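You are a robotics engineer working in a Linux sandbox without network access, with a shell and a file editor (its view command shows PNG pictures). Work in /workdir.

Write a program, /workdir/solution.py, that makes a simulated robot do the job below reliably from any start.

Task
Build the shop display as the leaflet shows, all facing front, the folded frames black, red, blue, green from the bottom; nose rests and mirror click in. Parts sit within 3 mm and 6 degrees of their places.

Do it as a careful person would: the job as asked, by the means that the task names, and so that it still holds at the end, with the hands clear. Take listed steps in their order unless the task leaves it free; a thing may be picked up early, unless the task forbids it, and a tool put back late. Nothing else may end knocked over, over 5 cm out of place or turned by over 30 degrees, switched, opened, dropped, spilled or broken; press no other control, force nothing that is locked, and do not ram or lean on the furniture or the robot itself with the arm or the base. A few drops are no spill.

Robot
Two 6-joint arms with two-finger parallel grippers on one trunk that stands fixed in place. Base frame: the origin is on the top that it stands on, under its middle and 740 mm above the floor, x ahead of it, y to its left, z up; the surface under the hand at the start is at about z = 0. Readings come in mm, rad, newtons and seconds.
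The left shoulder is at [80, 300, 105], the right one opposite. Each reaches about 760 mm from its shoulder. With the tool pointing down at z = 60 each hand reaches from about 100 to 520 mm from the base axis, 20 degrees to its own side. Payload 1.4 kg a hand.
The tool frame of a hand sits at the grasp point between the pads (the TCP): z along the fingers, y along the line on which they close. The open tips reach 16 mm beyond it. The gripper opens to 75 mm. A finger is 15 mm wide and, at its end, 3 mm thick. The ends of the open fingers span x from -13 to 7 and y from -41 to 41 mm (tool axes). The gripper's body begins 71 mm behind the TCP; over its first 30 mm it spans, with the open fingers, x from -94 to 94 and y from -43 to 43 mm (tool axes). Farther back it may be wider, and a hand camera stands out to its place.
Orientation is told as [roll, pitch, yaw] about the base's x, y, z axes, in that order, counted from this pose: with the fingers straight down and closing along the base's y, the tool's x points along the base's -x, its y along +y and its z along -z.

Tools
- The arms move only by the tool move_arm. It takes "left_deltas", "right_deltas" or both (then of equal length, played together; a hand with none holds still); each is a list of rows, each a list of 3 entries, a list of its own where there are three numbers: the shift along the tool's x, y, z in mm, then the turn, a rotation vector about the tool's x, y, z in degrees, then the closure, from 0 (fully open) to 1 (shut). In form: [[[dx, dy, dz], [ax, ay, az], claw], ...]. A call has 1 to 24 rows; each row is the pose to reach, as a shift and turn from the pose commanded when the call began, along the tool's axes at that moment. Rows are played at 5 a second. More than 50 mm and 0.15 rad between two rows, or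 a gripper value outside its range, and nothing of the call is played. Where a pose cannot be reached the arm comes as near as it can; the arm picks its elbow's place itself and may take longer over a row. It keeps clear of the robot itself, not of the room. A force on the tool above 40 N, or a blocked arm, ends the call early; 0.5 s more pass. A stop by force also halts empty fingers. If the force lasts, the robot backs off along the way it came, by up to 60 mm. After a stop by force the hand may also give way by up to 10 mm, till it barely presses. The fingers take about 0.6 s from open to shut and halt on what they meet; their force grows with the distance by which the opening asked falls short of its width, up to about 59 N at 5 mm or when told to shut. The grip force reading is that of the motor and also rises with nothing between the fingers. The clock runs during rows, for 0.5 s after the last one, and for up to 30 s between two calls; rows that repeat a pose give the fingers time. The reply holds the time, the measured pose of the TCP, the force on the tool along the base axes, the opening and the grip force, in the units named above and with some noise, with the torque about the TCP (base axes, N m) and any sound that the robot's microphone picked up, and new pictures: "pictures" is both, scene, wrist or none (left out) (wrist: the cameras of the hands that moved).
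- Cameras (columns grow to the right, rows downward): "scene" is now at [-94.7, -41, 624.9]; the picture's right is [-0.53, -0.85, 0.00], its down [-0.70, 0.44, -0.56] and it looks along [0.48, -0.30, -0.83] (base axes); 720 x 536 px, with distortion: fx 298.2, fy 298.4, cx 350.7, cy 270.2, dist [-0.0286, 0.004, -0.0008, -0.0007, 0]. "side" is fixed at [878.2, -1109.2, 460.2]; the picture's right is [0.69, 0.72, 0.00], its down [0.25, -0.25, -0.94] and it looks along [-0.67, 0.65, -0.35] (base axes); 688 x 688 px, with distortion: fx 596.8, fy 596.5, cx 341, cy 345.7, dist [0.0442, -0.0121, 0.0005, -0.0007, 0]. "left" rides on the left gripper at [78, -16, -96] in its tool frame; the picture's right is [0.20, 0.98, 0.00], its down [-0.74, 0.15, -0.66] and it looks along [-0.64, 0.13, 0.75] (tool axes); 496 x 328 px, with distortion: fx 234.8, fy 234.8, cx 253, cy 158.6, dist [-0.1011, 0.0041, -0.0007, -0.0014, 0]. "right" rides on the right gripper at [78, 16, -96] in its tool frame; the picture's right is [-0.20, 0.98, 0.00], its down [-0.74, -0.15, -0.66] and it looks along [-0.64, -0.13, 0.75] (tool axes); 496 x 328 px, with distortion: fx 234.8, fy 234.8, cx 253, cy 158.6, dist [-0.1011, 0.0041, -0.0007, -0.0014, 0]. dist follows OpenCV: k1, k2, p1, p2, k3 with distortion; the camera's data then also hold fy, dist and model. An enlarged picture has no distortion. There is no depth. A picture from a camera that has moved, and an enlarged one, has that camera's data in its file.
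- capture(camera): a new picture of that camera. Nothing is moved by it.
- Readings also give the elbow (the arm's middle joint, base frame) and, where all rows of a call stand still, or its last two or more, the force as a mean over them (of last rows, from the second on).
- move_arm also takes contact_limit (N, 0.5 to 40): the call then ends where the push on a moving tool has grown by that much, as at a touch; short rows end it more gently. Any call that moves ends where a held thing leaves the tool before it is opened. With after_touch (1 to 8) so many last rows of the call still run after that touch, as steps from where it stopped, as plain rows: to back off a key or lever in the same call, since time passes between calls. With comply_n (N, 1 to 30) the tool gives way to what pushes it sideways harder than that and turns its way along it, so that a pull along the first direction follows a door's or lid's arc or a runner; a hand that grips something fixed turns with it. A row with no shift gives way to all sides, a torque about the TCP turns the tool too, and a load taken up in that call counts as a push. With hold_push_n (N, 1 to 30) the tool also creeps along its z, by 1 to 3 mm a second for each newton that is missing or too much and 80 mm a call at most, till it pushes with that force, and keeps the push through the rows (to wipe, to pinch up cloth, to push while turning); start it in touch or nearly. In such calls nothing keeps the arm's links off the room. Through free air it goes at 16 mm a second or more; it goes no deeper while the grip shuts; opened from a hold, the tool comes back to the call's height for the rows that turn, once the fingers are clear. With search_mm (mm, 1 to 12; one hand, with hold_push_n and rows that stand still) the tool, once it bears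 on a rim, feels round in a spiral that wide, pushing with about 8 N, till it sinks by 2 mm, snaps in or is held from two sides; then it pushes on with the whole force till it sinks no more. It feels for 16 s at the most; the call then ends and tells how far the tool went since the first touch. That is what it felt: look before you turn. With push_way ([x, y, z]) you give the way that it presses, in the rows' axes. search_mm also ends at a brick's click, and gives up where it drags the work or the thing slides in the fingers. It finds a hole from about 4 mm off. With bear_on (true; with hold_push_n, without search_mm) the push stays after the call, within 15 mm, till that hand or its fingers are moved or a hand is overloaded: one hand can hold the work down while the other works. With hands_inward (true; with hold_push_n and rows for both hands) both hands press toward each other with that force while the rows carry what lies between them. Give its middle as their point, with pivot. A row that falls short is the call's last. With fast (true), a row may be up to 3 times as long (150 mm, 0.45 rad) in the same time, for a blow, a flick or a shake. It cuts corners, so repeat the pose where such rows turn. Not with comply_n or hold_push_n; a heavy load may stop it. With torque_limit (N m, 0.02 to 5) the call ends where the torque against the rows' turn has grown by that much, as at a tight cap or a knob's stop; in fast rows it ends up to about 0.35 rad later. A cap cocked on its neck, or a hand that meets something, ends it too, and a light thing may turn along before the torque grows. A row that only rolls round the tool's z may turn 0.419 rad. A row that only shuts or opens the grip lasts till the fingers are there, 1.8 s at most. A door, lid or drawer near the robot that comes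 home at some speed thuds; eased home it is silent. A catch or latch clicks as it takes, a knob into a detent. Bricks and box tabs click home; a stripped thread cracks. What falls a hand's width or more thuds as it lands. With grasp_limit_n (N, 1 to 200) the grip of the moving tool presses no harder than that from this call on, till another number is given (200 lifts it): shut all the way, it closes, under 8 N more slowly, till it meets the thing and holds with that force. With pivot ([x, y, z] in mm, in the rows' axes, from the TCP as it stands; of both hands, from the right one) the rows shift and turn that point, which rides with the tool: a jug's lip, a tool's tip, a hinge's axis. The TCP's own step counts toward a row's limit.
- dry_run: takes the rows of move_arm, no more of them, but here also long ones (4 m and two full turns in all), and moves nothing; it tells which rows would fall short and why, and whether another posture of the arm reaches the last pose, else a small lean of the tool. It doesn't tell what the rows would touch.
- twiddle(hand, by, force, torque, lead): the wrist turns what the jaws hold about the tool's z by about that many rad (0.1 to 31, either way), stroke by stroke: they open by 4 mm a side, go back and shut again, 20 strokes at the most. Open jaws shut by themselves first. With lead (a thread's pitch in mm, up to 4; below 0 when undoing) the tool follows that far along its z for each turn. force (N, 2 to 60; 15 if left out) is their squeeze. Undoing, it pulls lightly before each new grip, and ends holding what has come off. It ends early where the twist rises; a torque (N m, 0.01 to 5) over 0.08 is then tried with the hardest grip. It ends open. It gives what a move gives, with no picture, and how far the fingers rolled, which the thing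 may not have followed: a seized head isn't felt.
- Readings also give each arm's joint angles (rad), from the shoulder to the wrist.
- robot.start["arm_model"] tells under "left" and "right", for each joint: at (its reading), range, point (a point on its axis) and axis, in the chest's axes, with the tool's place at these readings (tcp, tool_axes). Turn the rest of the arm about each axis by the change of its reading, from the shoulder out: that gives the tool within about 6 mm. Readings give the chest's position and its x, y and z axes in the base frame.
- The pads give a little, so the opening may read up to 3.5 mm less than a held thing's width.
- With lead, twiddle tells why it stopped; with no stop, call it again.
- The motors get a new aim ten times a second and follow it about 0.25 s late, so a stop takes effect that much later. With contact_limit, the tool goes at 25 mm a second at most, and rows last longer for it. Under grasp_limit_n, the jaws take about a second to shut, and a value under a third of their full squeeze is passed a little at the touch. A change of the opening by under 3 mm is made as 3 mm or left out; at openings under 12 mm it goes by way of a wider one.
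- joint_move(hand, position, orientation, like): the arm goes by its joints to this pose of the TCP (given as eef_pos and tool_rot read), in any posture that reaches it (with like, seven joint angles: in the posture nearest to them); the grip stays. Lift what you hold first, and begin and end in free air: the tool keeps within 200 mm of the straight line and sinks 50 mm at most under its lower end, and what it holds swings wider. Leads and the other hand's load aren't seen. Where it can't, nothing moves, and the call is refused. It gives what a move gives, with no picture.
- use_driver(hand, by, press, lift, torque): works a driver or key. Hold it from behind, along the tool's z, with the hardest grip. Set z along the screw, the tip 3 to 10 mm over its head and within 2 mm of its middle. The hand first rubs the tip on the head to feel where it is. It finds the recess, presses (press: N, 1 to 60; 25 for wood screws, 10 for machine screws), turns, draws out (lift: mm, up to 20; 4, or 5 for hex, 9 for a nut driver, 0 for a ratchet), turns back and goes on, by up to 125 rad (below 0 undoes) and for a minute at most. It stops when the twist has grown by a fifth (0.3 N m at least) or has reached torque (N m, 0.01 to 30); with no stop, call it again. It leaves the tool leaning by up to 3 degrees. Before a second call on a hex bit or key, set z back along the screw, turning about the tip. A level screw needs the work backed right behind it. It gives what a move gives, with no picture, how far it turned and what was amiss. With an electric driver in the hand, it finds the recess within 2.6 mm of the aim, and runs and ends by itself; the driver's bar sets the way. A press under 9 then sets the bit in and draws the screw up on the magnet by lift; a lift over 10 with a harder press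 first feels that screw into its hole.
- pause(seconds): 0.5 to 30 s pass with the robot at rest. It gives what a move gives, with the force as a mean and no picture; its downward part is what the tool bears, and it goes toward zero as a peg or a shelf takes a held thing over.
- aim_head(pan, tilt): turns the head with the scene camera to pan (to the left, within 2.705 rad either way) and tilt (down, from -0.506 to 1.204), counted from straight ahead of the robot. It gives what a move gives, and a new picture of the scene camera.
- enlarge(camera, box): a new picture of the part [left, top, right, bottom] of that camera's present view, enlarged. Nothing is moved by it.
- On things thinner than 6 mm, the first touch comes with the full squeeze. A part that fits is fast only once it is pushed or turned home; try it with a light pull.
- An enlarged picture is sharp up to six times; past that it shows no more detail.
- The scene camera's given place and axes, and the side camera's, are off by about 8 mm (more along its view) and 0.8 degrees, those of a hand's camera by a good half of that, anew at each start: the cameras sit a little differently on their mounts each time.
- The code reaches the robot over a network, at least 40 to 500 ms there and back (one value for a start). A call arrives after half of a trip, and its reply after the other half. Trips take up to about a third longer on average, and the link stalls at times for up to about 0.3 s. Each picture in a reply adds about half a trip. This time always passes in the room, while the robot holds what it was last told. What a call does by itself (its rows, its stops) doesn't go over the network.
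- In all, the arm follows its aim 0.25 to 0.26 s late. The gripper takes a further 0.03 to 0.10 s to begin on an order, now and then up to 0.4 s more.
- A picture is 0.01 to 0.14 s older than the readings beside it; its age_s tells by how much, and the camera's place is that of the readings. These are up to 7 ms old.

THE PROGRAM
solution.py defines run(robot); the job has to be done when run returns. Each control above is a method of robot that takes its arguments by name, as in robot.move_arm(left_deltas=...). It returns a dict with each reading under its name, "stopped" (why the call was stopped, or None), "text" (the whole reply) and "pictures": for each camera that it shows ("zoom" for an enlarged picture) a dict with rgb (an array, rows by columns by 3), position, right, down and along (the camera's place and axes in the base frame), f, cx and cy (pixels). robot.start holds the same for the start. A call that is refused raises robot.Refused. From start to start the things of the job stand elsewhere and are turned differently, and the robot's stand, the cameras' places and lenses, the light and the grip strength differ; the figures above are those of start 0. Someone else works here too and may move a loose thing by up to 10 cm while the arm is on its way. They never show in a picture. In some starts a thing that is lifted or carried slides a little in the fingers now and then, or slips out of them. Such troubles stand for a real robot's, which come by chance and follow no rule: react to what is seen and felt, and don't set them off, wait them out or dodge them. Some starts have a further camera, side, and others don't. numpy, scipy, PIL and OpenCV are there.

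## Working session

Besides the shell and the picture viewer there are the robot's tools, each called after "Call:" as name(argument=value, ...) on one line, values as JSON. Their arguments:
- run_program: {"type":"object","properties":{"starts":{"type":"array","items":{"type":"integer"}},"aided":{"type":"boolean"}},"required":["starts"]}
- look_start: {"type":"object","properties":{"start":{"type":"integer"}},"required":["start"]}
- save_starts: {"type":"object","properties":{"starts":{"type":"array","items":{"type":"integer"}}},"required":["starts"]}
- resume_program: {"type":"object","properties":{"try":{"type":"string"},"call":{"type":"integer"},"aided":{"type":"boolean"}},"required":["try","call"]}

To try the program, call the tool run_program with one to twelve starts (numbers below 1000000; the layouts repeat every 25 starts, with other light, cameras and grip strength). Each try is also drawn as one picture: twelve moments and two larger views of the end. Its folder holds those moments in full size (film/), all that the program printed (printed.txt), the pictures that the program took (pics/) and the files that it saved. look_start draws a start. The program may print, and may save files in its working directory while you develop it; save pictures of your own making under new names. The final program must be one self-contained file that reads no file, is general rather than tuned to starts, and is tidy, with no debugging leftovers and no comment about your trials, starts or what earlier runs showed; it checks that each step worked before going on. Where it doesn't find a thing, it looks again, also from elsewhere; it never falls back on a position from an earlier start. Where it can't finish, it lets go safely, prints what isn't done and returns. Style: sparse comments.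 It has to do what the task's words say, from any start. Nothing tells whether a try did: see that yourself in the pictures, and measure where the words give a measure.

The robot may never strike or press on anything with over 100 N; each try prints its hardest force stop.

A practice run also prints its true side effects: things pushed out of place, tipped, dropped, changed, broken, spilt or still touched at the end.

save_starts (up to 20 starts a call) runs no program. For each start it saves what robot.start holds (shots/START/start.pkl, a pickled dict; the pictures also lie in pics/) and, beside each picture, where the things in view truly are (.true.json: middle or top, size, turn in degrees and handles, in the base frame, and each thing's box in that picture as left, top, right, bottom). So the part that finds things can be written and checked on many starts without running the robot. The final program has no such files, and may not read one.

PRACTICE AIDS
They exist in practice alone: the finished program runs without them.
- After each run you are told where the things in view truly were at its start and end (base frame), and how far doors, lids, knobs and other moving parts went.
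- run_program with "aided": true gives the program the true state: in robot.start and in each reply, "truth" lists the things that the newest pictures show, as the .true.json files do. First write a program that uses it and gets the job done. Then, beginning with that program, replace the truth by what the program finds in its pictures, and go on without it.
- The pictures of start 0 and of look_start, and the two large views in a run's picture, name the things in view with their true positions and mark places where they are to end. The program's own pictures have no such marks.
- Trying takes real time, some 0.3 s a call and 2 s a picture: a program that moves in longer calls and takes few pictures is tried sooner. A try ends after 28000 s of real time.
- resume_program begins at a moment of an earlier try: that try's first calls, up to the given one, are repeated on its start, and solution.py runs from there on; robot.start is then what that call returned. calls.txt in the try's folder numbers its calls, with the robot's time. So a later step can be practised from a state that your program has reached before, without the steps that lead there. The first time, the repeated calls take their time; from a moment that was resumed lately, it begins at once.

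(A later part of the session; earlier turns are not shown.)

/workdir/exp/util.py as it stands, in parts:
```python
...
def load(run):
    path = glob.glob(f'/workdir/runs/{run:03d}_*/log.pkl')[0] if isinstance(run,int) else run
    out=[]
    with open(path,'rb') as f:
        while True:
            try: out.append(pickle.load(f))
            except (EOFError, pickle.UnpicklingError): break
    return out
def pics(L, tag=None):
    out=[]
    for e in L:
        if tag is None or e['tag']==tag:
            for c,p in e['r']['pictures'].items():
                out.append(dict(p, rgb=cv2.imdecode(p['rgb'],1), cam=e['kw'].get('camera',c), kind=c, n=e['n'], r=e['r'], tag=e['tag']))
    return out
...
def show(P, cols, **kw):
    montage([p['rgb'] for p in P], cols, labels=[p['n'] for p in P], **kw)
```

View /workdir/tmp/m.png

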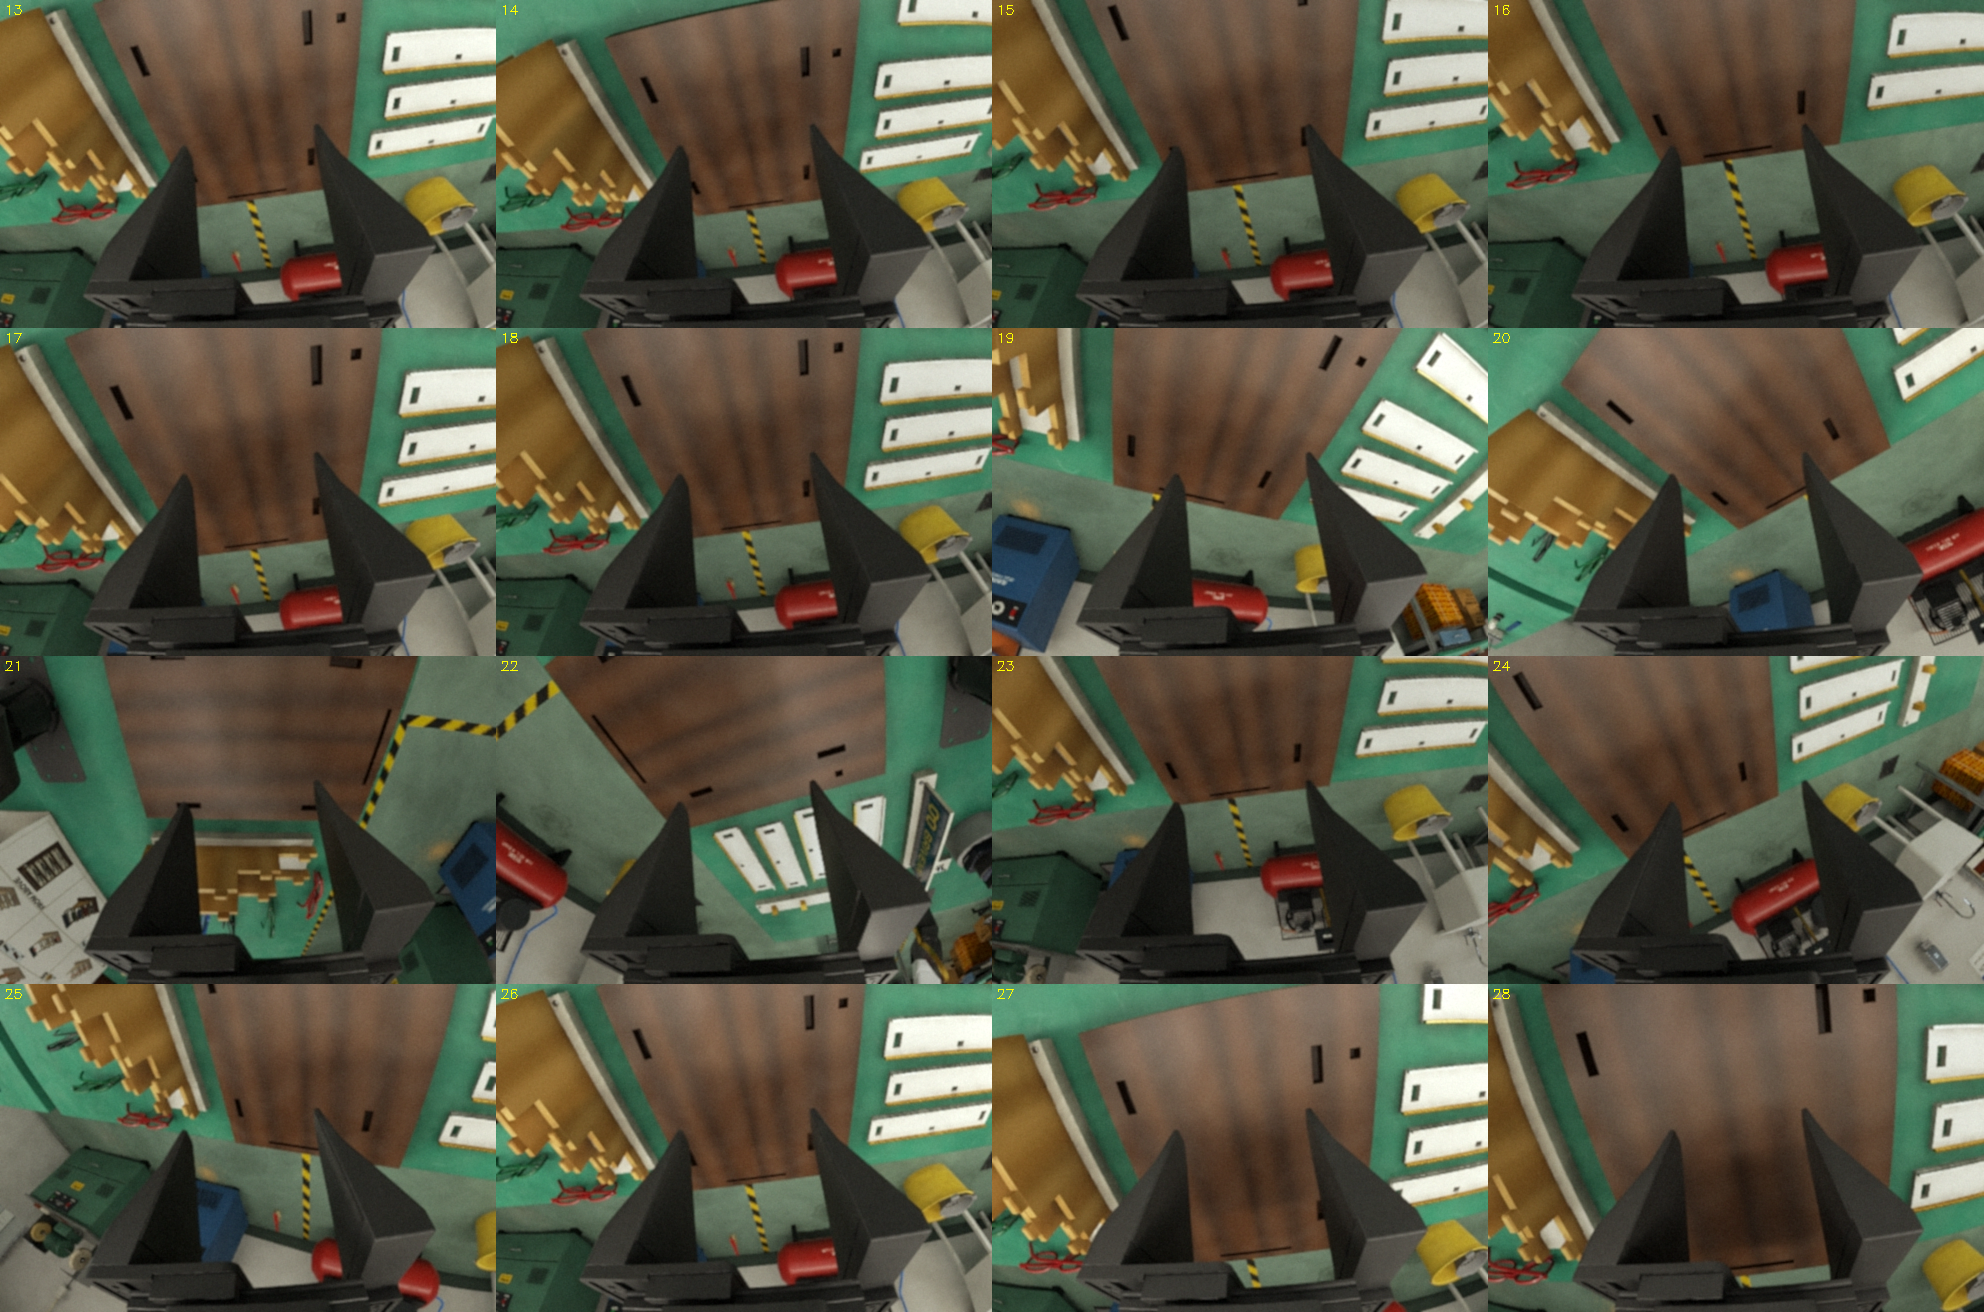

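View /workdir/tmp/m2.png

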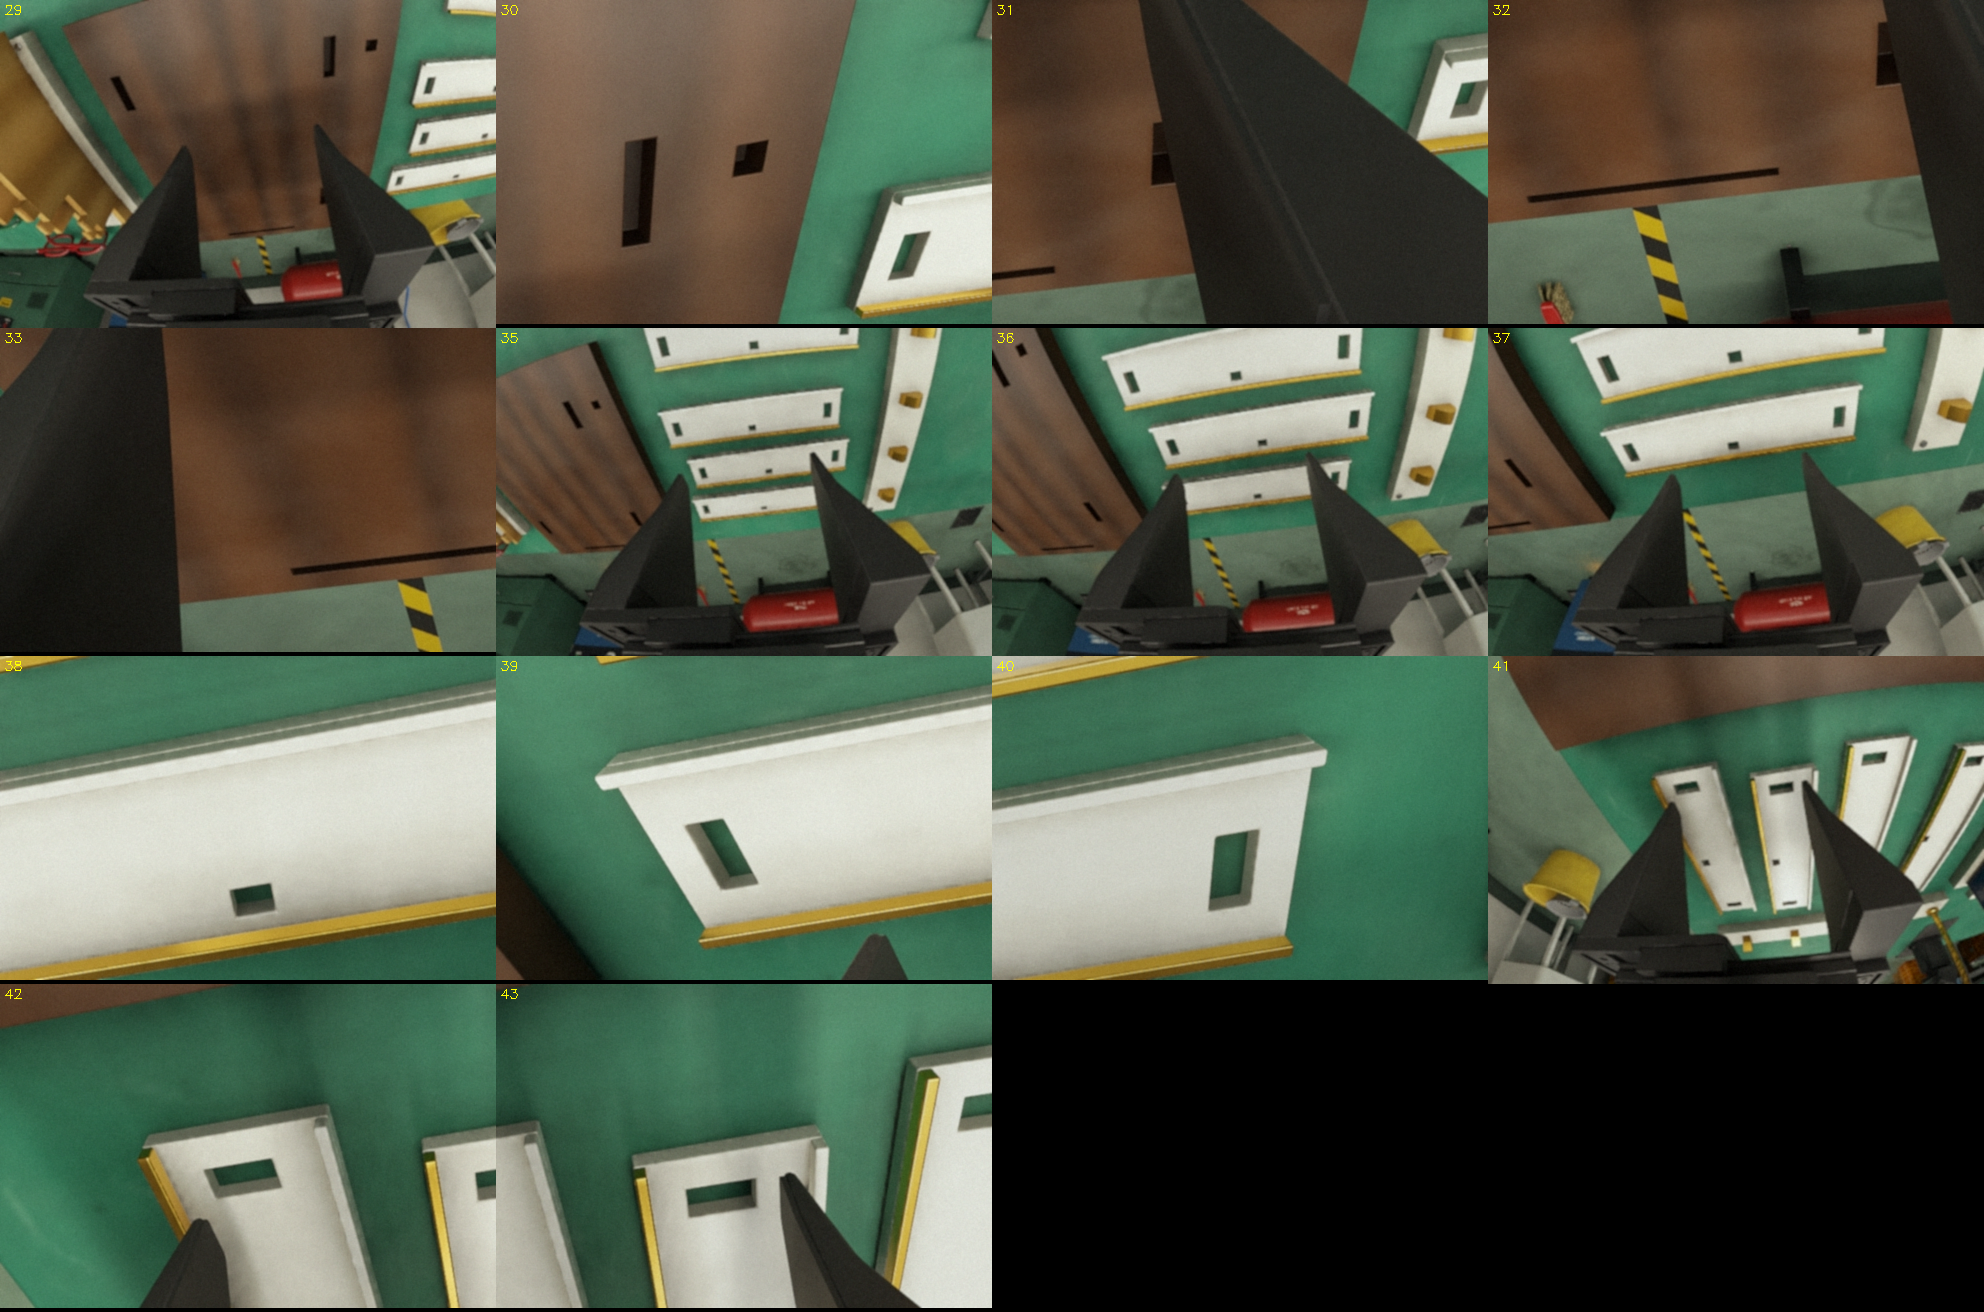

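```bash
cd /workdir/exp; python3 -c "
from util import *
L=load(4)
P=pics(L,'head')
show([P[i] for i in (0,1,2,8,9,10)],3,scale=0.9)
show(pics(L,'frames')+pics(L,'left'),4,path='/workdir/tmp/m2.png')
show(pics(L,'side'),3,path='/workdir/tmp/m3.png')
"
```

```text
(no output)
```

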